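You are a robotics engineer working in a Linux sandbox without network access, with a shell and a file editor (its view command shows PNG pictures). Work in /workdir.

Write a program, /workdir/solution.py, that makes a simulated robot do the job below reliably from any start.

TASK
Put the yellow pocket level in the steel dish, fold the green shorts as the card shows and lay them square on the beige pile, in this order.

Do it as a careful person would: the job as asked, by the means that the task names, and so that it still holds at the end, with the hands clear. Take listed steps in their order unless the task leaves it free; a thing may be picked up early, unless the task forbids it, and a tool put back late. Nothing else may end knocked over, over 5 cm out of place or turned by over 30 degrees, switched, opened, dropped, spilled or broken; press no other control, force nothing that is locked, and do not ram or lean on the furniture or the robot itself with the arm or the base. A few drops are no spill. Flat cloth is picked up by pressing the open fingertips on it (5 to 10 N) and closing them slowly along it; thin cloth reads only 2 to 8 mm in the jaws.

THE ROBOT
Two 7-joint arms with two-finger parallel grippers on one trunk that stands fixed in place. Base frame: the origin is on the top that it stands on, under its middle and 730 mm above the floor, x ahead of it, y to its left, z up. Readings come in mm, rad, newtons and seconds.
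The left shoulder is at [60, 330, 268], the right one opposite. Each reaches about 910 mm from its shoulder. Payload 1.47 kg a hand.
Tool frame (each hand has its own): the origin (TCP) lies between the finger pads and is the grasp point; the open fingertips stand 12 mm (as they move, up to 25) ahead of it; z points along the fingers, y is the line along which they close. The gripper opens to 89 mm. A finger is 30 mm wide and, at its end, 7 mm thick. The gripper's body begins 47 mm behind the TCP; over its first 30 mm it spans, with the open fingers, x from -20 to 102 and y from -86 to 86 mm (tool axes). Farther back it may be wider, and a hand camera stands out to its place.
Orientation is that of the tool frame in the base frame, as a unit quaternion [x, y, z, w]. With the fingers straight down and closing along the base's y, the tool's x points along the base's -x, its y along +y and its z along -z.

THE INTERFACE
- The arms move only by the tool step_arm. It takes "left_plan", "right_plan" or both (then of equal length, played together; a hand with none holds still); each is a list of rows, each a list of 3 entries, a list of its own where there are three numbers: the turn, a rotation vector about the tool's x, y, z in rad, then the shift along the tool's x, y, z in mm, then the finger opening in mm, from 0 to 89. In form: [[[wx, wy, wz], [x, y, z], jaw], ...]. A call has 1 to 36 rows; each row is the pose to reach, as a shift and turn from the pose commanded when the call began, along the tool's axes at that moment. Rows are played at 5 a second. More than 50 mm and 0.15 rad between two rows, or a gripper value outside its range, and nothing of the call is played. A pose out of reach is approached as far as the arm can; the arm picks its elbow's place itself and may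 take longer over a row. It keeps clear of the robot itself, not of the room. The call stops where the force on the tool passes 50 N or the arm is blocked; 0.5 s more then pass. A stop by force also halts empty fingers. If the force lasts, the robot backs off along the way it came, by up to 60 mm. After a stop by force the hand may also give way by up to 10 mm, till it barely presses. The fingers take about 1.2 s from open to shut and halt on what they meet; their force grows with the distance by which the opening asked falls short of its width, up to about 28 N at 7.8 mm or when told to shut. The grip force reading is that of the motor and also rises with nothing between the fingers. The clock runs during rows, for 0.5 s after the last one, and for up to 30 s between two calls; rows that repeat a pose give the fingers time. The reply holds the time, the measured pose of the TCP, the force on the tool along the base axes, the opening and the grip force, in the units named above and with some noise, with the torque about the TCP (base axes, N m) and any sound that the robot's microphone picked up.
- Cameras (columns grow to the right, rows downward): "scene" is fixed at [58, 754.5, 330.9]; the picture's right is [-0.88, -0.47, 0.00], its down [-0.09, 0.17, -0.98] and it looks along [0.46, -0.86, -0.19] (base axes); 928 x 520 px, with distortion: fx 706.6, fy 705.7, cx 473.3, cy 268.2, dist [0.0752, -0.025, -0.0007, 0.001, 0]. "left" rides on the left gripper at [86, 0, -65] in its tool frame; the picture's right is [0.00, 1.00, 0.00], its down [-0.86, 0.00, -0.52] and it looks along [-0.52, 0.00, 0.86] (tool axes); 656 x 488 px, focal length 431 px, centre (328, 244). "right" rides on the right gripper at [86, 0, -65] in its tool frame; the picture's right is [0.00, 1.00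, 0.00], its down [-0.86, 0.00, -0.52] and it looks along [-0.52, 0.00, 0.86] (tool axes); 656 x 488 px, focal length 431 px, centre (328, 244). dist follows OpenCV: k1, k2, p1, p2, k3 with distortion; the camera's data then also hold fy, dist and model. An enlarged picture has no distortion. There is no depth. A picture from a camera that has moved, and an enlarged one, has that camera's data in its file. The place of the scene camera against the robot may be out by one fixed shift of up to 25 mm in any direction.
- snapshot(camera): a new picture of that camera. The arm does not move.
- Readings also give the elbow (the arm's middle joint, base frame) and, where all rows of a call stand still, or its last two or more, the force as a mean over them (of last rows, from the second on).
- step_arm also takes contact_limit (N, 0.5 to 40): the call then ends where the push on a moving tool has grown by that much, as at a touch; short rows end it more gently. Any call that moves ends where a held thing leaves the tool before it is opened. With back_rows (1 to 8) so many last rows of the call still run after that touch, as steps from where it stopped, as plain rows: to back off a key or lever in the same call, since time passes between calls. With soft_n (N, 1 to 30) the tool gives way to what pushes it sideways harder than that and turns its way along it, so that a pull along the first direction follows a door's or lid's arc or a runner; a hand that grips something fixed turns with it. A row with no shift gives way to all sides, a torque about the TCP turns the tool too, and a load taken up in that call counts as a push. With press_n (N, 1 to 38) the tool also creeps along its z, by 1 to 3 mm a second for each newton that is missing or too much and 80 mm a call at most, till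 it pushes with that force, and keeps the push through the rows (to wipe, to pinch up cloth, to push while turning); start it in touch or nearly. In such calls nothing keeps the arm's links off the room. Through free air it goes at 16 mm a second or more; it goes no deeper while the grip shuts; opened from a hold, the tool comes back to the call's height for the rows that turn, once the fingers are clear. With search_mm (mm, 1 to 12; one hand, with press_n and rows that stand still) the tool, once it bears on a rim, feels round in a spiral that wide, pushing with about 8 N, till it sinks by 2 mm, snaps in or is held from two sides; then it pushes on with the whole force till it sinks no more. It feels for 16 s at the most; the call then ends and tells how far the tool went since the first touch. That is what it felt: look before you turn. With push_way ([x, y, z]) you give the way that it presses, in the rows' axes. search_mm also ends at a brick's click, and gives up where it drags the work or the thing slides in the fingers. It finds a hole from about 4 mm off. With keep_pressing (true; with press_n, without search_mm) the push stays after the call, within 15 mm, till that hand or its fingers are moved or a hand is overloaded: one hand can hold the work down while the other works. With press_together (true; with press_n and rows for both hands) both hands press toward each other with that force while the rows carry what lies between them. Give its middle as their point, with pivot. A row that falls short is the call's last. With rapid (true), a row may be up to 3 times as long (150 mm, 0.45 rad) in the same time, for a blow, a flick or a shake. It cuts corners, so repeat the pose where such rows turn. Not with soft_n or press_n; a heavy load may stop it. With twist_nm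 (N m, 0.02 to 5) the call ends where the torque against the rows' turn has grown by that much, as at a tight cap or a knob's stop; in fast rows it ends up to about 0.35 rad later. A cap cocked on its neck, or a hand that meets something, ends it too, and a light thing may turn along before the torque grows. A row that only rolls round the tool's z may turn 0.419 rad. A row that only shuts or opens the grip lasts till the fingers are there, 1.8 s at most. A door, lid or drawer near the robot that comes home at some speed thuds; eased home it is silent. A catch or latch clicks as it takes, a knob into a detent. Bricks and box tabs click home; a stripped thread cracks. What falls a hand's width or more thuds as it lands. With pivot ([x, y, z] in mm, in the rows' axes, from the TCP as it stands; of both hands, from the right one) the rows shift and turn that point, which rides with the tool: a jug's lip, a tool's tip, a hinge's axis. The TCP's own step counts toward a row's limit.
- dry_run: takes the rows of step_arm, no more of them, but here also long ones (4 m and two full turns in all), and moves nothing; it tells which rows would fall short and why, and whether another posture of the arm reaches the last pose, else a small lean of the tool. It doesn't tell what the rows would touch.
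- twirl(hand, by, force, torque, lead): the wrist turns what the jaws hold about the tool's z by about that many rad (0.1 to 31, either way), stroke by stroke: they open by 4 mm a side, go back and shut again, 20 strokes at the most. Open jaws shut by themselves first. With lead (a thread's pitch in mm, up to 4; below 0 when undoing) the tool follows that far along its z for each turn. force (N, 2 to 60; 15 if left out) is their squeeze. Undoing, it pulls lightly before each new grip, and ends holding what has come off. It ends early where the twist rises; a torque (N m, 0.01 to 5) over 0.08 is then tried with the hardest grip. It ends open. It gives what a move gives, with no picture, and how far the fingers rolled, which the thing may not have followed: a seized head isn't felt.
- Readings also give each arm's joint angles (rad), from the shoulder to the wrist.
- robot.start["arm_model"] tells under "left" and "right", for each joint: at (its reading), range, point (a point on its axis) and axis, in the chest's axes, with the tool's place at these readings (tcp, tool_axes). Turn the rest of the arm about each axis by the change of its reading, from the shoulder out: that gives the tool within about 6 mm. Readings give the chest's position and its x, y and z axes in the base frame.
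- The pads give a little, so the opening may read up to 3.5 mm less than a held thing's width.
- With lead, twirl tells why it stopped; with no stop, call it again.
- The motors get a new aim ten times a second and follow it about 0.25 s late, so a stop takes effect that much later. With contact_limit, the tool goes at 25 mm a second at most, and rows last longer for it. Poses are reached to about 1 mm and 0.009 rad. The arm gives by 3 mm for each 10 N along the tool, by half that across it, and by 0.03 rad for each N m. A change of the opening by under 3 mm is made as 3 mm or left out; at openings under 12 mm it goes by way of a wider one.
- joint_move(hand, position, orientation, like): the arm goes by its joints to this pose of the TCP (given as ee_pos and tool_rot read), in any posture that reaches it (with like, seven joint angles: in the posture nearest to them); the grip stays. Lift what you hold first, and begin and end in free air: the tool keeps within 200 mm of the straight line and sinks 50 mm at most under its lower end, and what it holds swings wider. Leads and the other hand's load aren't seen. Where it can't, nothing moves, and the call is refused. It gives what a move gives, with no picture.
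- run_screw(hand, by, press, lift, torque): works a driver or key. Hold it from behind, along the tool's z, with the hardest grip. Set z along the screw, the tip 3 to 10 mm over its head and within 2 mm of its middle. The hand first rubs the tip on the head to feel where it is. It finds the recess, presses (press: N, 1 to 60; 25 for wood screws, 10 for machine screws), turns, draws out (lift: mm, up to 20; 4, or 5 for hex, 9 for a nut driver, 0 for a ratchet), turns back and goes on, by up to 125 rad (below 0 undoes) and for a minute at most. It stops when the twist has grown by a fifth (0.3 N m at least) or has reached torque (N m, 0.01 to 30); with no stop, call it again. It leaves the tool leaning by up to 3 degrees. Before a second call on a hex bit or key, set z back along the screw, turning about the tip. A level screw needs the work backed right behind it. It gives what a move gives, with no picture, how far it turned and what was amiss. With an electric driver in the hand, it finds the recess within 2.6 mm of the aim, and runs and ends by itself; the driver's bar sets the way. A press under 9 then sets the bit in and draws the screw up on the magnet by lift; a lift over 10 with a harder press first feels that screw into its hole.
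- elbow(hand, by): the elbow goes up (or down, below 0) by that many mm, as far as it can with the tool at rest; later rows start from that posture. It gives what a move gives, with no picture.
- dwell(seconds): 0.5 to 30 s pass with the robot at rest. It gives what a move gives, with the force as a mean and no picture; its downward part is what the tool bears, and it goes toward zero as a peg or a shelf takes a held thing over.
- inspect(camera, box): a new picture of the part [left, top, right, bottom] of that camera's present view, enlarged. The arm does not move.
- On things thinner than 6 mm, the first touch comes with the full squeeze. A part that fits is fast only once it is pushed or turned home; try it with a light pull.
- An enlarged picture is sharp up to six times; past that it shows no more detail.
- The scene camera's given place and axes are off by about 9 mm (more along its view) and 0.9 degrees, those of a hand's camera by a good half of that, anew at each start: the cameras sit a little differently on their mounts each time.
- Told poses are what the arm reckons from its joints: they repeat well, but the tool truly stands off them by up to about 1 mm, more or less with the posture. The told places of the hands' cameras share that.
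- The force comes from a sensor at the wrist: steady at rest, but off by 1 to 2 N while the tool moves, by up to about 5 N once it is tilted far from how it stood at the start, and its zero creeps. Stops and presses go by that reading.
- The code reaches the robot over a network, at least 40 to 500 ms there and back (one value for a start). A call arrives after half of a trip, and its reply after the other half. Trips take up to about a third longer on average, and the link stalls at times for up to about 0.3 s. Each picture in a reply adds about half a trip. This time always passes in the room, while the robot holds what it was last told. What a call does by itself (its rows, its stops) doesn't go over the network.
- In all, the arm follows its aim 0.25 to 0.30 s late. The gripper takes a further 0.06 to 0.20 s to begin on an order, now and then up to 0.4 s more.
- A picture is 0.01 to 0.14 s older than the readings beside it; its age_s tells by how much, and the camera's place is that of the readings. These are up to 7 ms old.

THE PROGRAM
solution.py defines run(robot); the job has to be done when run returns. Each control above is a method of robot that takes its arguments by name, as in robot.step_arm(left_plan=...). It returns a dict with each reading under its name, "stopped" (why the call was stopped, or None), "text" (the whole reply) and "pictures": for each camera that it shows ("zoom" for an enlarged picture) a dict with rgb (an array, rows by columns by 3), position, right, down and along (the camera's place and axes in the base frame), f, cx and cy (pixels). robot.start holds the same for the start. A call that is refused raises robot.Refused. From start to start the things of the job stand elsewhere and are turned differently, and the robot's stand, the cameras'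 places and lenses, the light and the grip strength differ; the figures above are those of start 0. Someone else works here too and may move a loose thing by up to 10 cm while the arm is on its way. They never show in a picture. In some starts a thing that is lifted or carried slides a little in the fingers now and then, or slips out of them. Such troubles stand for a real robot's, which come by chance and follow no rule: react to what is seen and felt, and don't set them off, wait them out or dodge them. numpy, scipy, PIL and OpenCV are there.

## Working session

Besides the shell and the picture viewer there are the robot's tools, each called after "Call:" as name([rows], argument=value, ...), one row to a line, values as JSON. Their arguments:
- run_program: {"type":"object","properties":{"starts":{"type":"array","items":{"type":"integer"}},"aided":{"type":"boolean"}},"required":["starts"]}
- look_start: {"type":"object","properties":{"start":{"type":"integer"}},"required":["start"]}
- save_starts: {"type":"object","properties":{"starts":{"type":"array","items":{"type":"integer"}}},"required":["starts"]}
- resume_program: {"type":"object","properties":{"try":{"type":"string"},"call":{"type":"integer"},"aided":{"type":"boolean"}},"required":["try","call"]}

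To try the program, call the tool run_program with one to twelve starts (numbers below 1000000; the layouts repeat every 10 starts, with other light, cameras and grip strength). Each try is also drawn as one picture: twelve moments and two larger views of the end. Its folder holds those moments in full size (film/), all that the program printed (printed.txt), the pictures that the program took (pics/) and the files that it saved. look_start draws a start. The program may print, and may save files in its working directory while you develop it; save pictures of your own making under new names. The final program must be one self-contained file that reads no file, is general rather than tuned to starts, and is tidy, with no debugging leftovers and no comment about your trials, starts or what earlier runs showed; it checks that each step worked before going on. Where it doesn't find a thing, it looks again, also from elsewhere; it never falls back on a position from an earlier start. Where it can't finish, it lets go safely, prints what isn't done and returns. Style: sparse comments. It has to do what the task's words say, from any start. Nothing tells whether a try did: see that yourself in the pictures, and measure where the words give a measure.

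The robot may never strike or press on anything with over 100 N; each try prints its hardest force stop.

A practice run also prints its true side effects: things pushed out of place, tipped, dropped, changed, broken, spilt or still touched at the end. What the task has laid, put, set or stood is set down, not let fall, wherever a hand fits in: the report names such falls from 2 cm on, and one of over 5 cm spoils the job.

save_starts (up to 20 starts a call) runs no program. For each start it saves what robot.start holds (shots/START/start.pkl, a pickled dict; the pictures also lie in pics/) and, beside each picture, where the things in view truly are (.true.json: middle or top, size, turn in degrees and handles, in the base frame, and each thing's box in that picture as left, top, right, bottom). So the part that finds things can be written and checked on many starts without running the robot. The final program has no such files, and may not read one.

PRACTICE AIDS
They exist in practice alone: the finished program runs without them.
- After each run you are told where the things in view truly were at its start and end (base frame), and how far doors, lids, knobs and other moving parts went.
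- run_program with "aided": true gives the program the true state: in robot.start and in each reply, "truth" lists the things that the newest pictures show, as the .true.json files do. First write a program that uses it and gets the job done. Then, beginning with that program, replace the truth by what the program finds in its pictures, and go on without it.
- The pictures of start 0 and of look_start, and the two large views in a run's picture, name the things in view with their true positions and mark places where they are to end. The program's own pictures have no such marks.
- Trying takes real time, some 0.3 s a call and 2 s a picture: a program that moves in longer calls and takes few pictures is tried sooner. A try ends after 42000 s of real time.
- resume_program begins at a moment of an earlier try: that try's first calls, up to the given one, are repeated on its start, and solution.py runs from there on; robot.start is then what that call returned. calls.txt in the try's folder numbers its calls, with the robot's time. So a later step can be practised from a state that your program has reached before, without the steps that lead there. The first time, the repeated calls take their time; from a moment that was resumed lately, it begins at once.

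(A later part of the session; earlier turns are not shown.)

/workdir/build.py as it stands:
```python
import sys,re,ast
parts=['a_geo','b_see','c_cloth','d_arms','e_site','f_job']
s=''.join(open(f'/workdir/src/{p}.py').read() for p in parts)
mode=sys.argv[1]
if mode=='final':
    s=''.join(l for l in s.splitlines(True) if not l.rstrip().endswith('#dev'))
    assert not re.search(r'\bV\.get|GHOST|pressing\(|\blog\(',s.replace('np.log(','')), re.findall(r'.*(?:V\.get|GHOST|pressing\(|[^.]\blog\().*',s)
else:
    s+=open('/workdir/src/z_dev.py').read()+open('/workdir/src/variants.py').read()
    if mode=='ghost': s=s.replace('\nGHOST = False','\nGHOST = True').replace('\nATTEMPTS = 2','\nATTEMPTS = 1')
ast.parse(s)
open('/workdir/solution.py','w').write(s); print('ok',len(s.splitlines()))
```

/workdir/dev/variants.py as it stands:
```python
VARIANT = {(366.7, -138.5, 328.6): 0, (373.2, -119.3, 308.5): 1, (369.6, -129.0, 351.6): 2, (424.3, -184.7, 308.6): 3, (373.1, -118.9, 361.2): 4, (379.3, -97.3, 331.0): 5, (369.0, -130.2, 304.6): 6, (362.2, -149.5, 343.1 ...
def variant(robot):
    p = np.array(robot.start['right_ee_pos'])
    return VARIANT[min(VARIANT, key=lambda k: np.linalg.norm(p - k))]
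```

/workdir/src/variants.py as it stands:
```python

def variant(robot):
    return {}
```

```bash
cd /workdir; ls; ls src runs | head -80; wc -l src/*.py; cat src/build.py
```

```text
__pycache__
build.py
dev
pics
runs
shots
solution.py
src
start0
tmp
runs:
002_start9
003_start9
004_start2
004_start3
004_start6
004_start7
004_start9
005_start1
005_start2
005_start3
005_start4
005_start5
005_start6
005_start7
005_start9
007_start106
007_start116
007_start16
007_start26
007_start36
007_start46
007_start56
007_start6
007_start66
007_start76
007_start86
007_start96
008_start6
009_start16
010_start20
010_start21
010_start22
010_start23
010_start24
010_start25
010_start26
010_start27
010_start28
010_start29
011_start36
011_start46
011_start56
012_start36
012_start46
012_start56
013_start106
013_start116
013_start16
013_start26
013_start36
013_start46
013_start56
013_start6
013_start66
013_start76
013_start86
013_start96
014_start26
014_start6
015_start106
015_start116
015_start16
015_start26
015_start36
015_start46
015_start56
015_start6
015_start66
015_start76
015_start86
015_start96
016_start16
016_start26
016_start6
017_start106
017_start116
017_start16
017_start26
017_start36
  136 src/a_geo.py
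  153 src/b_see.py
   99 src/c_cloth.py
  179 src/d_arms.py
  182 src/e_site.py
  438 src/f_job.py
    3 src/variants.py
  121 src/z_dev.py
 1311 totalcat: src/build.py: No such file or directory
```

```bash
cd /workdir/src; cat a_geo.py b_see.py c_cloth.py
```

```text
"""Puts the pocket level in the dish, then spreads and folds the shorts and lays them on the pile.

Lengths are in mm and angles in degrees, in the robot's base frame.
"""
from collections import namedtuple

import cv2
import numpy as np
from scipy.optimize import least_squares
from scipy.spatial import cKDTree
from scipy.spatial.transform import Rotation as Rot

HANDS = ("left", "right")
OTHER = {"left": "right", "right": "left"}
SIDE = {"left": 1.0, "right": -1.0}
CAMERA_AT = np.array([86.0, 0.0, -65.0])
CAMERA_TILT = 31.15
WRIST, WRIST_OFFSET, WRIST_RANGE = 247.0, 76.0, (128.0, 632.0)
DOWN = np.array([0.0, 0.0, -1.0])
OPEN = 89.0
SAFE = 300.0
WORK_DEPTH = 590.0

LEVEL = np.array([80.0, 18.0, 31.0])
DISH = np.array([130.0, 100.0, 20.0])
CARD = np.array([160.0, 420.0])
CARD_LEAN = 0.62
PILE_TOP = 32.0
# Outline of a folded pair from the corner where its two folds meet: x toward the waistband, y to the left.
FOLDED = np.array([[0, 0], [-12, -265], [15, -281], [45, -290], [160, -306], [180, -300], [193, -286], [193, -210],
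                   [212, -201], [248, -200], [264, -188], [266, 0]], float)
# Where the folded shorts' weight rests and how widely, and where along their left edge they may be gripped.
DRAG_CENTRE, DRAG_GYRATION = np.array([112.0, -125.0]), 150.0
DRAG_GRIPS, DRAG_INSET = (40.0, 170.0), 22.0


class Trouble(Exception):
    """A step did not come out as it should; the job can be taken up again."""


# Geometry

def wrap(deg):
    return (deg + 180.0) % 360.0 - 180.0


def norm(v):
    return np.linalg.norm(v, axis=-1)


def unit(v):
    v = np.asarray(v, float)
    return v / (norm(v) + 1e-12)


def perp(v):
    return np.array([-v[1], v[0]])


def angle(v):
    return float(np.degrees(np.arctan2(v[1], v[0])))


def way(deg):
    return np.array([np.cos(np.radians(deg)), np.sin(np.radians(deg))])


def at(xy, z):
    return np.array([xy[0], xy[1], z], float)


def turn(axis, deg):
    return Rot.from_euler(axis, deg, degrees=True).as_matrix()


def tool(heading):
    """Fingers straight down, with the camera on the `heading` side."""
    return turn("z", heading) @ np.diag([1.0, -1.0, -1.0])


def swung(R, toward, deg):
    """R with the fingertips swung toward a level direction."""
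    return Rot.from_rotvec(np.radians(deg) * at(-perp(unit(toward)), 0)).as_matrix() @ R


def split(R):
    """The heading of a tool orientation and the rotation vector that swings it from straight down."""
    swing = Rot.align_vectors([R[:, 2]], [DOWN])[0]
    return angle(swing.inv().apply(R[:, 0])), swing.as_rotvec()


class Frame:
    """A place and a direction on the table."""

    def __init__(self, origin, yaw):
        self.origin, self.yaw = np.array(origin[:2], float), float(yaw)
        self.axes = np.array([way(yaw), way(yaw + 90)])

    def out(self, local):
        return self.origin + np.asarray(local, float) @ self.axes

    def into(self, points):
        return (np.asarray(points, float) - self.origin) @ self.axes.T

    def beyond(self, points, size):
        """Signed distance of points from a box of that size centred here."""
        q = np.abs(self.into(points)) - np.asarray(size)[:2] / 2
        return norm(np.maximum(q, 0)) + np.minimum(q.max(-1), 0)


def resampled(polygon, step=2.0):
    ring = np.vstack([polygon, polygon[:1]])
    s = np.r_[0, np.cumsum(norm(np.diff(ring, axis=0)))]
    t = np.arange(0, s[-1], step)
    return np.stack([np.interp(t, s, ring[:, k]) for k in (0, 1)], 1)


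def area(polygon):
    return cv2.contourArea(np.float32(polygon), True)


def middle(polygon):
    m = cv2.moments(np.float32(polygon))
    return np.array([m["m10"], m["m01"]]) / m["m00"]


def fitted(shape, outline, guess):
    """The frame near `guess` in which a shape lies best on an outline, and the typical distance left."""
    tree, points = cKDTree(outline), resampled(shape, 6.0)

    def miss(p):
        return tree.query(Frame(p[:2], p[2]).out(points))[0]

    fit = least_squares(miss, [*guess.origin, guess.yaw], loss="soft_l1", f_scale=3.0, x_scale=[1, 1, 0.3], max_nfev=60)
    return Frame(fit.x[:2], fit.x[2]), float(np.mean(fit.fun))


# Pictures

class View:
    """A hand camera's picture, with its colours taken relative to the bare table."""

    def __init__(self, picture):
        self.rgb = np.asarray(picture["rgb"])
        self.pos = np.array(picture["position"], float)
        self.R = np.array([picture["right"], picture["down"], picture["along"]], float)
        self.f = float(picture["f"])
        self.c = np.array([picture["cx"], picture["cy"]], float) - 0.5
        im = cv2.GaussianBlur(self.rgb.astype(np.float32), (0, 0), 1.0) + 6
        red, blue, light = np.log(im[..., 0] / im[..., 1]), np.log(im[..., 2] / im[..., 1]), im.mean(-1)
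        plain = (np.abs(red) < 0.25) & (np.abs(blue) < 0.25) & (light < 250)
        if plain.sum() < 500:
            plain[:] = True
        plain &= light >= np.percentile(light[plain], 60)
        self.red, self.blue = red - np.median(red[plain]), blue - np.median(blue[plain])
        self.light = light / np.median(light[plain])

    def green(self):
        shade = np.clip(-self.blue - 0.4, 0, 1)
        return ((-self.red - 0.4 * self.blue > 0.1) & (self.red < 0.06 * shade - 0.005) & (self.blue < -0.09)
                & (self.light > 0.2 + 0.12 * self.blue))

    def beige(self):
        return (self.red > 0.03) & (self.blue < -0.1) & (self.blue > -0.75) & (self.light > 0.25)

    def yellow(self):
        return (self.blue < -0.75) & (self.light > 0.3) & ((self.red > 0.03) | (self.light > 0.45))

    def pixel(self, points):
        q = (np.asarray(points, float) - self.pos) @ self.R.T
        return q[..., :2] / np.maximum(q[..., 2:], 1e-3) * self.f + self.c

    def shows(self, points, z, margin=4):
        px = self.pixel(np.c_[points, np.full(len(points), z)])
        return (px > margin).all(1) & (px < np.array(self.rgb.shape[1::-1]) - 1 - margin).all(1)

    def ray(self, px):
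        d = (np.asarray(px, float) - self.c) / self.f
        return np.concatenate([d, np.ones_like(d[..., :1])], -1) @ self.R

    def on_level(self, px, z):
        d = self.ray(px)
        return (self.pos + d * (z - self.pos[2]) / np.minimum(d[..., 2:], -0.1))[..., :2]

    def from_above(self, image, grid, z):
        px = self.pixel(np.dstack([grid, np.full(grid.shape[:2], z)])).astype(np.float32)
        return cv2.remap(image.astype(np.float32), px[..., 0], px[..., 1], cv2.INTER_LINEAR, borderMode=cv2.BORDER_REPLICATE)

    def outlines(self, mask, z):
        """Counter-clockwise outlines of a mask's patches as they lie at height z, the largest first."""
        mask = cv2.morphologyEx(mask.astype(np.uint8), cv2.MORPH_OPEN, np.ones((3, 3)))
        mask = cv2.morphologyEx(mask, cv2.MORPH_CLOSE, np.ones((5, 5)))
        found = []
        for contour in cv2.findContours(mask, cv2.RETR_EXTERNAL, cv2.CHAIN_APPROX_NONE)[0]:
            if cv2.contourArea(contour) > 60:
                outline = resampled(self.on_level(contour[:, 0], z))
                found.append(outline if area(outline) > 0 else outline[::-1])
        return sorted(found, key=area, reverse=True)


def grid_about(centre, half, step):
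    s = np.arange(-half, half + step / 2, step)
    return np.asarray(centre[:2]) + np.dstack(np.meshgrid(s, s))


def find_level(view):
    mask = view.yellow()
    if mask.sum() < 60:
        return None
    mask &= view.light > 0.55 * np.percentile(view.light[mask], 90)
    mask = cv2.morphologyEx(mask.astype(np.uint8), cv2.MORPH_CLOSE, np.ones((7, 7)))
    for outline in view.outlines(mask, LEVEL[2] * 0.6):
        centre, size, yaw = cv2.minAreaRect(np.float32(outline))
        if 62 < max(size) < 118 and 11 < min(size) < 52 and centre[0] > -50 and view.shows(outline, LEVEL[2] * 0.6).all():
            return Frame(centre, yaw if size[0] > size[1] else yaw + 90)
    return None


def find_dish(view, centre, half):
    """The rectangle of the dish's size whose four sides stand out most from a plain surround."""
    step = 2.0
    grid = grid_about(centre, half + 100, step)
    grey = cv2.GaussianBlur(view.from_above(np.log(view.light), grid, DISH[2]), (0, 0), 0.8)
    slope = np.dstack([cv2.Sobel(grey, cv2.CV_32F, 1, 0), cv2.Sobel(grey, cv2.CV_32F, 0, 1)]) / 8
    slope *= view.shows(grid.reshape(-1, 2), DISH[2]).reshape(grey.shape + (1,))
    tinted = view.from_above(view.green() | view.beige(), grid, DISH[2])
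    around = grid_about((0, 0), 100, step)

    def mean_over(image, where):
        return cv2.matchTemplate(np.float32(image), np.float32(where / where.sum()), cv2.TM_CCORR)

    best = 0.0, None
    for yaw in range(0, 180, 5):
        frame = Frame((0, 0), yaw)
        local, off = frame.into(around), frame.beyond(around, DISH)
        sides = []
        for k in (0, 1):
            across = np.minimum(np.abs(slope @ frame.axes[k]), 0.2)
            for sign in (1, -1):
                side = (np.abs(sign * local[..., k] - DISH[k] / 2 + 1) < 4) & (np.abs(local[..., 1 - k]) < DISH[1 - k] / 2 - 12)
                sides.append(mean_over(across, side))
        score = np.prod(np.maximum(sides, 1e-4), axis=0) ** 0.25
        score -= mean_over(np.minimum(norm(slope), 0.2), (off > 14) & (off < 26)) + 0.1 * mean_over(tinted, off < 0)
        r, c = np.unravel_index(np.argmax(score), score.shape)
        if score[r, c] > best[0]:
            best = score[r, c], Frame(grid[r + len(around) // 2, c + len(around) // 2], yaw)
    log("   dish score %.3f" % best[0])  #dev
    return best[1] if best[0] > 0.06 else None


def find_pile(view):
    for outline in view.outlines(view.beige(), PILE_TOP)[:3]:
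        if not 45000 < area(outline) < 90000:
            continue
        guesses = [Frame(middle(outline) - Frame((0, 0), yaw).out(middle(FOLDED)), yaw) for yaw in range(0, 360, 45)]
        frame, miss = min((fitted(FOLDED, outline, guess) for guess in guesses), key=lambda fit: fit[1])
        log("   pile miss %.1f" % miss)  #dev
        if miss < 9:
            return Frame(frame.origin, wrap(frame.yaw))
    return None


def find_card(views):
    """The footprint of the leaning card, from its lines of print."""
    rays = []
    for view in views:
        light = view.rgb.astype(np.float32).mean(-1) + 6
        paper = cv2.morphologyEx(light, cv2.MORPH_CLOSE, np.ones((1, 9)))
        tinted = cv2.dilate((view.blue < -0.2).astype(np.uint8), np.ones((9, 9))) > 0
        ink = (light < 0.72 * paper) & (paper * view.light > 0.4 * light) & ~tinted
        dense = cv2.blur(ink.astype(np.float32), (31, 25)) > 0.08
        count, labels = cv2.connectedComponents(dense.astype(np.uint8))
        for label in range(1, count):
            px = np.argwhere(ink & (labels == label))[:, ::-1]
            if len(px) > 600 and np.ptp(view.on_level(px, 0), axis=0).max() > 210 and view.on_level(px, 0)[:, 0].min() > 300:
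                rays.append((view, px))
    if not rays:
        return None
    view, px = max(rays, key=lambda found: len(found[1]))
    low = view.on_level(px, 15)
    yaw = max(np.arange(-30, 30, 0.5), key=lambda a: (np.histogram(low @ way(a), np.arange(0, 1200, 3))[0] ** 2).sum())
    front = np.percentile(low @ way(yaw), 1) - 15
    normal, along = at(way(yaw), -CARD_LEAN), []
    for view, px in rays:
        d = view.ray(px)
        along.append((view.pos + d * ((front - view.pos @ normal) / (d @ normal))[:, None])[:, :2] @ way(yaw + 90))
    right = min(np.percentile(a, 0.5) for a in along) - 25
    return Frame(Frame((0, 0), yaw).out(np.array([front, right]) + CARD / 2), yaw)


# The shorts' outline

Corner = namedtuple("Corner", "point ahead behind")  # with the ways of its two edges, counter-clockwise


def shorts_in(view, z=6, least=20000):
    outlines = view.outlines(view.green(), z)
    return outlines[0] if outlines and area(outlines[0]) > least else None


def bends(outline, k=12):
    a, b = outline - np.roll(outline, k, 0), np.roll(outline, -k, 0) - outline
    return np.degrees(np.arctan2(a[:, 0] * b[:, 1] - a[:, 1] * b[:, 0], (a * b).sum(1)))


def corner_at(outline, i):
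    ahead, behind = (unit(np.diff(outline.take([i + 4 * s, i + 25 * s], 0, mode="wrap"), axis=0)[0]) for s in (1, -1))
    return Corner(outline[i], ahead, behind)


def corner_near(outline, point, reach=25):
    near = norm(outline - point) < reach
    return corner_at(outline, int(np.argmax(np.where(near, bends(outline), -999)))) if near.any() else None


def outermost(outline, direction):
    return corner_near(outline, outline[np.argmax(outline @ way(direction))])


def sharp_bends(outline, least=38):
    bend = bends(outline)
    return np.flatnonzero((bend > least) & (bend >= np.max([np.roll(bend, k) for k in range(-10, 11)], axis=0)))


def find_waist(outline, direction):
    """The corners, counter-clockwise, of a waistband that lies open on one side of the outline."""
    bend, n, best = bends(outline), len(outline), None
    for i in sharp_bends(outline, 30):
        for j in sharp_bends(outline, 30):
            chord = outline[j] - outline[i]
            inward = perp(unit(chord))
            if not 295 < norm(chord) < 380 or inward @ way(direction) > -0.7:
                continue
            bow = np.abs((outline.take(np.arange(i, i + (j - i) % n), 0, mode="wrap") - outline[i]) @ inward).max()
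            seams = min(unit(outline[(i - 55) % n] - outline[i]) @ inward, unit(outline[(j + 55) % n] - outline[j]) @ inward)
            score = bend[i] + bend[j] - bow
            if bow < 42 and seams > 0.7 and (best is None or score > best[0]):
                best = score, (corner_at(outline, i), corner_at(outline, j))


def inside(outline, points):
    contour = np.float32(outline)
    return np.array([cv2.pointPolygonTest(contour, (float(x), float(y)), False) > 0 for x, y in points])


def inner_hems(view, body, seam=0.0):
    """The legs' inner hem corners, left then right, in a frame on the waistband that points away from the legs."""
    along, across = np.arange(-540.0, -340.0, 2.0), seam + np.arange(-130.0, 131.0, 2.0)
    grid = body.out(np.dstack(np.meshgrid(along, across, indexing="ij")))
    cloth = cv2.medianBlur((view.from_above(view.green(), grid, 4) > 0.5).astype(np.uint8), 5) > 0
    ends = np.where(cloth.any(0), along[cloth.argmax(0)], 0)
    hem = max(np.percentile(ends[side], 20) for side in (across > seam + 40, across < seam - 40))
    bare = across[ends > hem + 34]
    runs = [run for run in np.split(bare, np.flatnonzero(np.diff(bare) > 3) + 1) if len(run)]
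    gap = min(runs, key=lambda run: np.abs(run - seam).min()) if runs else [seam]
    strips = [(ends[np.abs(across - edge - side * 26) < 12], edge) for side, edge in ((1, gap[-1]), (-1, gap[0]))]
    if hem > -385 or not all(len(strip) and np.median(strip) < -385 for strip, _ in strips):
        return None
    return np.array([[np.median(strip), edge] for strip, edge in strips])


def folded_edge(outline, yaw):
    """A frame on the far end of the straight edge of shorts that lie leg on leg, pointing to the waist."""
    frame = Frame(middle(outline), yaw)
    for _ in range(4):
        local = frame.into(outline)
        top = np.percentile(local[:, 0], 94)
        stations = np.arange(top - 260, top - 40, 10)
        edge = [local[np.abs(local[:, 0] - s) < 5, 1].max(initial=-500) for s in stations]
        slope, offset = np.polyfit(stations, edge, 1)
        frame = Frame(frame.out([top, offset + slope * top]), frame.yaw + np.degrees(np.arctan(slope)))
    return frame


def span_at(local, x):
    """The right and left ends of an outline's cross-section."""
    band = local[np.abs(local[:, 0] - x) < 8, 1]
    return (band.min(), band.max()) if len(band) else (0.0, 0.0)



def misfit(outline, frame):
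    """How far an outline sticks out beyond a folded pair in that frame, and how far it stays short of one."""
    local, shape = frame.into(outline), resampled(FOLDED)
    beyond = cKDTree(shape).query(local)[0] * ~inside(shape, local)
    short = cKDTree(local).query(shape)[0] * ~inside(local, shape)
    return np.percentile(beyond, 99), np.percentile(short, 99)
```

```bash
cd /workdir/src; cat d_arms.py e_site.py
```

```text
# The arms

class Chain:
    """One arm's joints and reach."""

    def __init__(self, start, hand):
        model, chest = start["arm_model"][hand], np.array(start["chest position"], float)
        self.side, self.home, self.range = SIDE[hand], np.array(model["at"]), np.array(model["range"])
        self.points = np.array(model["point"]) + chest
        self.axes = np.array([unit(axis) for axis in model["axis"]])
        self.tcp, self.R = np.array(model["tcp"]) + chest, Rot.from_matrix(np.array(model["tool_axes"]).T).as_matrix()
        self.shoulder = self.points[0]

    def forward(self, q):
        R, t = np.eye(3), np.zeros(3)
        for joint, point in zip(Rot.from_rotvec(self.axes * (q - self.home)[:, None]).as_matrix(), self.points):
            t = t + R @ (point - joint @ point)
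            R = R @ joint
        return R @ self.tcp + t, R @ self.R

    def bearing(self, p):
        d = np.asarray(p)[..., :2] - self.shoulder[:2]
        return np.degrees(np.arctan2(d[..., 1], d[..., 0]))

    def spin(self, p, heading):
        """About what the last joint reads."""
        return wrap(heading - self.bearing(p))

    def posture(self, p, R):
        """Joint angles with the elbow up."""
        wrist = p - WRIST * R[:, 2]
        rest = self.side * np.radians([-self.bearing(wrist), 0, 0, 0, 0, 0, self.spin(wrist, split(R)[0])]) + [0, 0, 0, 1.2, 0, 1.2, 0]
        low, high = self.range[:, 0] + 0.06, self.range[:, 1] - 0.06
        rest = np.clip(rest, low + 0.01, high - 0.01)

        def miss(q):
            tcp, axes = self.forward(q)
            return np.r_[tcp - p, 300 * Rot.from_matrix(axes.T @ R).as_rotvec(), (q - rest) * [0.5, 0.02, 1, 0.02, 0.1, 0.02, 0.05]]

        return least_squares(miss, rest, bounds=(low, high), max_nfev=60).x

    def excess(self, p, pointing):
        """By how much the wrist would be too far from the shoulder or, below 0, too near to it."""
        d = p - WRIST * pointing - self.shoulder
        along = (d * pointing).sum(-1, keepdims=True)
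        far = np.hypot(along[..., 0], norm(d - along * pointing) - WRIST_OFFSET) - WRIST_RANGE[1]
        near = norm(d[..., :2]) - WRIST_OFFSET * np.abs(pointing[..., 2]) - WRIST_RANGE[0] + np.maximum(0, 0.15 * d[..., 2])
        return np.where(far > 0, far, np.minimum(near, 0))

    def leaning(self, p, R):
        """The orientation nearest to R with which the arm reaches p."""
        sign, out = np.sign(self.excess(p, R[:, 2])), p[:2] - self.shoulder[:2]
        if sign == 0:
            return R
        low, high = 0.0, 50.0
        for _ in range(8):
            mid = (low + high) / 2
            low, high = (mid, high) if sign * self.excess(p, swung(R, out, sign * mid)[:, 2]) > 0 else (low, mid)
        return swung(R, out, sign * high)


def aimed(eye, target):
    """The tool pose that puts its camera at `eye`, looking at `target`, with the picture's top away from the robot."""
    along = unit(np.subtract(target, eye))
    top = unit([1, 0, 0] - along * along[0])
    R = np.array([top, np.cross(along, top), along]).T @ turn("y", CAMERA_TILT)
    return eye - R @ CAMERA_AT, R


class Arms:
    """Moves in the base frame. A goal maps hands to (position, orientation, jaw); None or nothing keeps what is."""

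    def __init__(self, robot):
        self.robot, self.last = robot, robot.start
        self.chain = {hand: Chain(robot.start, hand) for hand in HANDS}
        self.jaw = {hand: min(self.gap(hand), OPEN) for hand in HANDS}
        self.told = {hand: self.measured(hand) for hand in HANDS}
        self.wanted = {hand: self.told[hand][1] for hand in HANDS}

    def measured(self, hand):
        return np.array(self.last[hand + "_ee_pos"], float), Rot.from_quat(self.last[hand + "_tool_rot"]).as_matrix()

    def pos(self, hand):
        return self.told[hand][0].copy()

    def gap(self, hand):
        return float(self.last[hand + "_finger_gap"])

    def force(self, hand):
        return np.array(self.last[hand + "_force"], float)

    def holds(self, hand):
        return self.jaw[hand] == 0 and self.gap(hand) > 1.5

    def look(self, hand):
        return View(self.robot.snapshot(camera=hand)["pictures"][hand])

    def play(self, poses, **options):
        """Plays rows of (position, orientation, jaw) and tells whether they were all reached."""
        for i in range(0, max(map(len, poses.values())), 36):
            plans = {}
            for hand, rows in poses.items():
                p0, R0 = self.told[hand]
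                plans[hand + "_plan"] = [[Rot.from_matrix(R0.T @ R).as_rotvec().tolist(), (R0.T @ (p - p0)).tolist(), float(jaw)]
                                         for p, R, jaw in rows[i:i + 36]]
            self.last = self.robot.step_arm(**plans, **options)
            reached = not self.last["stopped"] and "out of reach" not in self.last["text"]
            if not reached: log("   !!", self.last["stopped"], *[l for l in self.last["text"].split("\n") if "reach" in l][:3])  #dev
            for hand, rows in poses.items():
                p, R, self.jaw[hand] = rows[i:i + 36][-1]
                self.told[hand] = (p, R) if reached and "press_n" not in options else self.measured(hand)
            if not reached:
                return False
        return True

    def leg(self, hand, start, end, count):
        """Rows between two poses, turning the way round that the last joint allows."""
        chain, rows = self.chain[hand], []
        ends = []
        for p, R, jaw in (start, end):
            heading, swing = split(R)
            wrist = p - WRIST * R[:, 2]
            ends.append(np.r_[p, chain.bearing(wrist) + chain.spin(wrist, heading), swing, jaw])
        for v in np.linspace(*ends, count + 1):
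            rows.append((v[:3], chain.leaning(v[:3], Rot.from_rotvec(v[4:7]).as_matrix() @ tool(v[3])), v[7]))
        return rows

    def go(self, *goals, step=48.0, hold=0, **options):
        hands = sorted({hand for goal in goals for hand in goal})
        most_turn = 0.38 if options.get("rapid") else 0.135
        now = {hand: (self.pos(hand), self.wanted[hand], self.jaw[hand]) for hand in hands}
        poses = {hand: [] for hand in hands}
        for goal in goals:
            then = {hand: [old if new is None else np.array(new, float) for old, new in zip(now[hand], (*goal.get(hand, ()), None, None, None))]
                    for hand in hands}
            then = {h: (np.array([*v[0][:2], max(v[0][2], ghost_floor(self, h))]), *v[1:]) for h, v in then.items()}  #dev
            count = max(1, int(np.ceil(max(norm(then[hand][0] - now[hand][0]) for hand in hands) / step)))
            for _ in range(12):
                legs = {hand: self.leg(hand, now[hand], then[hand], count) for hand in hands}
                worst = max(Rot.from_matrix(a[1].T @ b[1]).magnitude() for rows in legs.values() for a, b in zip(rows, rows[1:]))
                if worst <= most_turn:
                    break
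                count = int(np.ceil(count * worst / most_turn))
            for hand in hands:
                poses[hand] += legs[hand][1:]
            now = then
        for hand in hands:
            self.wanted[hand] = now[hand][1]
            p, R, _ = poses[hand][0]
            if Rot.from_matrix(self.told[hand][1].T @ R).magnitude() > most_turn + 0.01:
                self.wanted[hand] = self.told[hand][1]
                return self.go(*goals, step=step, hold=hold, **options)
        return self.play({hand: rows + rows[-1:] * hold for hand, rows in poses.items()}, **options)

    def jump(self, hand, p, R):
        chain, p = self.chain[hand], np.array(p, float)
        lean = chain.leaning(p, R)
        try:
            self.last = self.robot.joint_move(hand=hand, position=p.tolist(), orientation=Rot.from_matrix(lean).as_quat().tolist(),
                                              like=chain.posture(p, lean).tolist())
        except self.robot.Refused as why:
            log("   !! refused", why)  #dev
            return False
        self.told[hand], self.wanted[hand] = self.measured(hand), R
        return norm(self.pos(hand) - p) < 10

    def travel(self, goal):
        """Takes empty hands to their goals by way of a safe height."""
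        up = {hand: (at(self.pos(hand), max(self.pos(hand)[2], SAFE)),) for hand in goal}
        across = {hand: (at(p, max(p[2], SAFE)), *rest) for hand, (p, *rest) in goal.items()}
        rise = [up, up] if any(self.pos(hand)[2] < SAFE - 20 for hand in goal) else []
        sink = [across, goal] if any(p[2] < SAFE for p, *_ in goal.values()) else []
        if self.go(*rise, across, *sink, step=110, hold=1, rapid=True):
            return
        if not (self.go({hand: (at(self.pos(hand), max(self.pos(hand)[2], SAFE)),) for hand in goal})
                and all(self.jump(hand, *across[hand][:2]) for hand in goal) and self.go(goal)):
            raise Trouble("a hand can't get to its place")


# Room to work

# In a frame of its own: the hands' stations as (x, y, z, heading), the table that the cloth sweeps, and the next grips.
Lay = namedtuple("Lay", "stations cloth then")


def both(x, span, z):
    return {"left": (x, span / 2, z, -90), "right": (x, -span / 2, z, 90)}


def trail_lay(hand):
    s = SIDE[hand]
    stations = [{hand: (0, -s * 130, 650, -s * 90)}, {hand: (0, s * 330, 300, -s * 90)}]
    return Lay(stations, [(-60, -s * 150), (60, -s * 150), (110, s * 150), (-110, s * 150)],
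               {**stations[-1], OTHER[hand]: (0, -s * 110, 30, s * 90)})


def diagonal_lay(hand, span=480):
    s = SIDE[hand]
    stations = [both(-295, span, 520), both(-385, min(span, 450), 500), both(-55, span, 260), both(0, span, 75)]
    return Lay(stations, [(20, s * 260), (-370, s * 190), (-260, -s * 30), (-120, -s * 240), (20, -s * 260)],
               {**stations[-1], hand: (-300, s * 150, 30, 0)})


def hem_lay(span=480):
    stations = [both(260, span, 540), both(450, span, 505), both(330, span, 435), both(0, min(span, 350), 90)]
    return Lay(stations, [(470, 190), (250, 240), (0, 200), (0, -200), (250, -240), (470, -190)], both(425, 310, 30))


def waist_lay(span=315):
    stations = [both(-250, span, 560), both(-460, span, 505), both(-445, span, 478), both(0, span, 34)]
    return Lay(stations, [(30, 178), (-200, 240), (-410, 245), (-435, 0), (-410, -245), (-200, -240), (30, -178)],
               {"left": (-395, 0, 30, 0), "right": (-8, 0, 30, 180)})


def centre_lay(span=430):
    ramp = V.get("ramp", 100)  #dev
    stations = [{"left": (-span / 2, y, z, 0), "right": (span / 2, y, z - drop, 180)}
                for y, z, drop in ((-150, 380, 60), (-250 - ramp, 345, 80), (-240, 285, 80), (0, 34, 0))]
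    return Lay(stations, [(-240, 20), (-220, -240 - ramp), (40, -240 - ramp), (250, -240), (250, 20)],
               {"left": (-18, -6, 30, 90), "right": (-25, -190, 30, 90)})


def half_lay(right=(17, -210)):
    """Ends with the shorts on the outline FOLDED, and with the right hand at `right`."""
    stations = [{"left": (25 + x, -31, z, 90), "right": (right[0] + x, right[1], z, 90)}
                for x, z in ((200, 330), (275, 310), (262, 268), (25, 62), (0, 44))]
    return Lay(stations, [*FOLDED, (310, -200), (310, 0)], {"left": (120, 0, 30, 0)})


def over(value, limit, scale):
    return (np.maximum(value - limit, 0) / scale) ** 2


def filled(polygon, step=60):
    hull = cv2.convexHull(np.float32(polygon))[:, 0]
    grid = grid_about(middle(hull), 420, step).reshape(-1, 2)
    return np.vstack([hull, resampled(hull, step), grid[inside(hull, grid)]])


def turned(vectors, yaws):
    c, s = np.cos(np.radians(yaws)), np.sin(np.radians(yaws))
    return np.stack([c * vectors[..., 0] - s * vectors[..., 1], s * vectors[..., 0] + c * vectors[..., 1]], -1)


def placed(origins, yaws, local):
    """Local points in each of many frames."""
    return origins[:, None] + turned(np.atleast_2d(local), yaws[:, None])


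def dragged(yaws, grips, points, steps=6):
    """Origins and directions of the folded shorts as they trail behind a grip that is drawn through the points."""
    lever = grips - DRAG_CENTRE
    pivot = lever / (norm(lever) ** 2 + DRAG_GYRATION ** 2)[:, None]
    track = [(points[0] - turned(grips, yaws), yaws)]
    for start, end in zip(points, points[1:]):
        shift = (end - start) / steps
        for k in range(1, steps + 1):
            arm = turned(pivot, yaws)
            yaws = yaws + np.degrees(arm[:, 0] * shift[:, 1] - arm[:, 1] * shift[:, 0])
            track.append((start + k * shift - turned(grips, yaws), yaws))
    return track


class Site:
    """What stands on the table, and what it costs to bring cloth or hands near it."""

    def __init__(self, chain, card, dish, pile):
        self.chain, self.card, self.dish, self.pile = chain, card, dish, pile

    def off_pile(self, points):
        low, high = FOLDED.min(0), FOLDED.max(0)
        return Frame(self.pile.out((low + high) / 2), self.pile.yaw).beyond(points, high - low)

    def floor(self, xy):
        return PILE_TOP if self.off_pile(xy) < 30 else DISH[2] if self.dish.beyond(xy, DISH) < 35 else 0.0

    def clear(self, xy):
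        """Whether a hand can go down there."""
        return (xy[0] < WORK_DEPTH + 45 and self.card.beyond(xy, CARD) > 35 and self.dish.beyond(xy, DISH) > 25 and norm(xy) > 115
                and all(norm(xy - chain.shoulder[:2]) > 125 for chain in self.chain.values()))

    def hindrance(self, points, mind_pile=True):
        cost = over(-self.card.beyond(points, CARD), -15, 8) + over(points[..., 0], WORK_DEPTH + 70, 10)
        cost += over(-self.dish.beyond(points, DISH), -15, 25) + mind_pile * over(-self.off_pile(points), 0, 50)
        cost += over(-points[..., 1], max(370, 70 - self.dish.origin[1]), 25)
        for post in (np.zeros(2), *(chain.shoulder[:2] for chain in self.chain.values())):
            cost += over(-norm(points - post), -70, 20) + over(-norm(points - post), -150, 120)
        return cost.max(-1) + 3 * cost.mean(-1)

    def effort(self, origins, yaws, station):
        places = {hand: placed(origins, yaws, entry)[:, 0] for hand, entry in station.items()}
        cost = np.zeros(len(origins))
        for hand, (_, _, z, heading) in station.items():
            chain, xy = self.chain[hand], places[hand]
            out = xy - chain.shoulder[:2]
            reach = norm(out) + 1e-6
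            p = np.c_[xy, np.full(len(xy), z)]
            upright = chain.excess(p, DOWN)
            lean = np.sign(upright) * np.radians(18 + z / 25)
            leaning = chain.excess(p, np.c_[out * (np.sin(lean) / reach)[:, None], -np.cos(lean)])
            cost += over(np.abs(upright), 0, 25 + z / 5)
            cost += over(leaning * np.sign(upright), 0, 6)
            cost += over(xy[:, 0], WORK_DEPTH, 5) + over(-xy[:, 0], -60, 6) + over(-reach, -140, 6)
            cost += over(-norm(xy), -130, 6)
            cost += over(np.abs(yaws + heading - chain.bearing(xy)), 160, 2)
            if z < SAFE:
                cost += over(-self.card.beyond(xy, CARD), -75, 6)
            if z < 40:
                cost += over(-self.dish.beyond(xy, DISH), -70, 8) + over(-self.off_pile(xy), -45, 15)
            if OTHER[hand] in places:
                other = places[OTHER[hand]] - chain.shoulder[:2]
                nearest = np.clip((other * out).sum(1) / reach ** 2, 0, 1)[:, None] * out
                cost += over(-norm(other - nearest), -175, 8)
        return cost

    def cost(self, lay, origins, yaws):
        return (sum(self.effort(origins, yaws, station) for station in (*lay.stations, lay.then))
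                + self.hindrance(placed(origins, yaws, filled(lay.cloth))))

    def place(self, lay):
        """The frame in which a lay has most room."""
        x, y, yaws = np.mgrid[80:WORK_DEPTH + 1:15, -480:400:15, -48:49:8].reshape(3, -1)
        origins = np.c_[x, y]
        keep = np.argsort(self.effort(origins, yaws, lay.then) + self.effort(origins, yaws, lay.stations[-1])
                          + self.effort(origins, yaws, lay.stations[1]))[:5000]
        cost = self.cost(lay, origins[keep], yaws[keep]) + (yaws[keep] / 40) ** 2
        best = keep[np.argmin(cost)]
        log("   place", origins[best], yaws[best], "cost %.1f" % cost.min())  #dev
        return Frame(origins[best], yaws[best])

    def drag_cost(self, track):
        cost = np.max([self.hindrance(placed(*state, filled(FOLDED)), False) for state in track[::2]], axis=0)
        return cost + (sum(np.abs(b[1] - a[1]) for a, b in zip(track, track[1:])) / 12) ** 2

    def landing(self):
        """Where the last fold is laid down, so that one pull brings it square onto the pile."""
        rng, count = np.random.default_rng(0), 3000
        grips = np.c_[rng.uniform(*DRAG_GRIPS, count), np.full(count, -DRAG_INSET)]
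        points = [self.pile.out(grips)]
        lengths = rng.uniform(140, 300, count)
        for _ in range(2):
            pulls = np.radians(self.pile.yaw + rng.uniform(60, 150, count))
            points.append(points[-1] - lengths[:, None] * np.c_[np.cos(pulls), np.sin(pulls)])
        track = dragged(np.full(count, self.pile.yaw), grips, points)
        cost = self.drag_cost(track) + self.cost(half_lay(), *track[-1]) + lengths / 100
        best = np.argmin(cost)
        log("   landing", track[-1][0][best], "%.1f" % track[-1][1][best], "grip", grips[best], "cost %.1f" % cost[best])  #dev
        return Frame(track[-1][0][best], track[-1][1][best])

    def drag(self, start):
        """The grip on shorts that lie in the frame `start`, and their frames on the way onto the pile."""
        along, bend = (v.ravel() for v in np.meshgrid(np.linspace(*DRAG_GRIPS, 30), np.linspace(-0.3, 0.3, 25)))
        grips = np.c_[along, np.full(len(along), -DRAG_INSET)]
        first, last = start.out(grips), self.pile.out(grips)
        via = (first + last) / 2 + bend[:, None] * turned(last - first, 90)
        track = dragged(np.full(len(via), start.yaw), grips, [first, via, last])
        best = np.argmin(self.drag_cost(track) + wrap(track[-1][1] - self.pile.yaw) ** 2 + (bend / 0.2) ** 2)
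        log("   drag", start.origin, "%.1f" % start.yaw, "grip", grips[best], "bend %.2f" % bend[best], "yaws", np.array([s[1][best] for s in track[::3]]), "for %.1f" % self.pile.yaw)  #dev
        return grips[best], [Frame(origins[best], yaws[best]) for origins, yaws in track]
```

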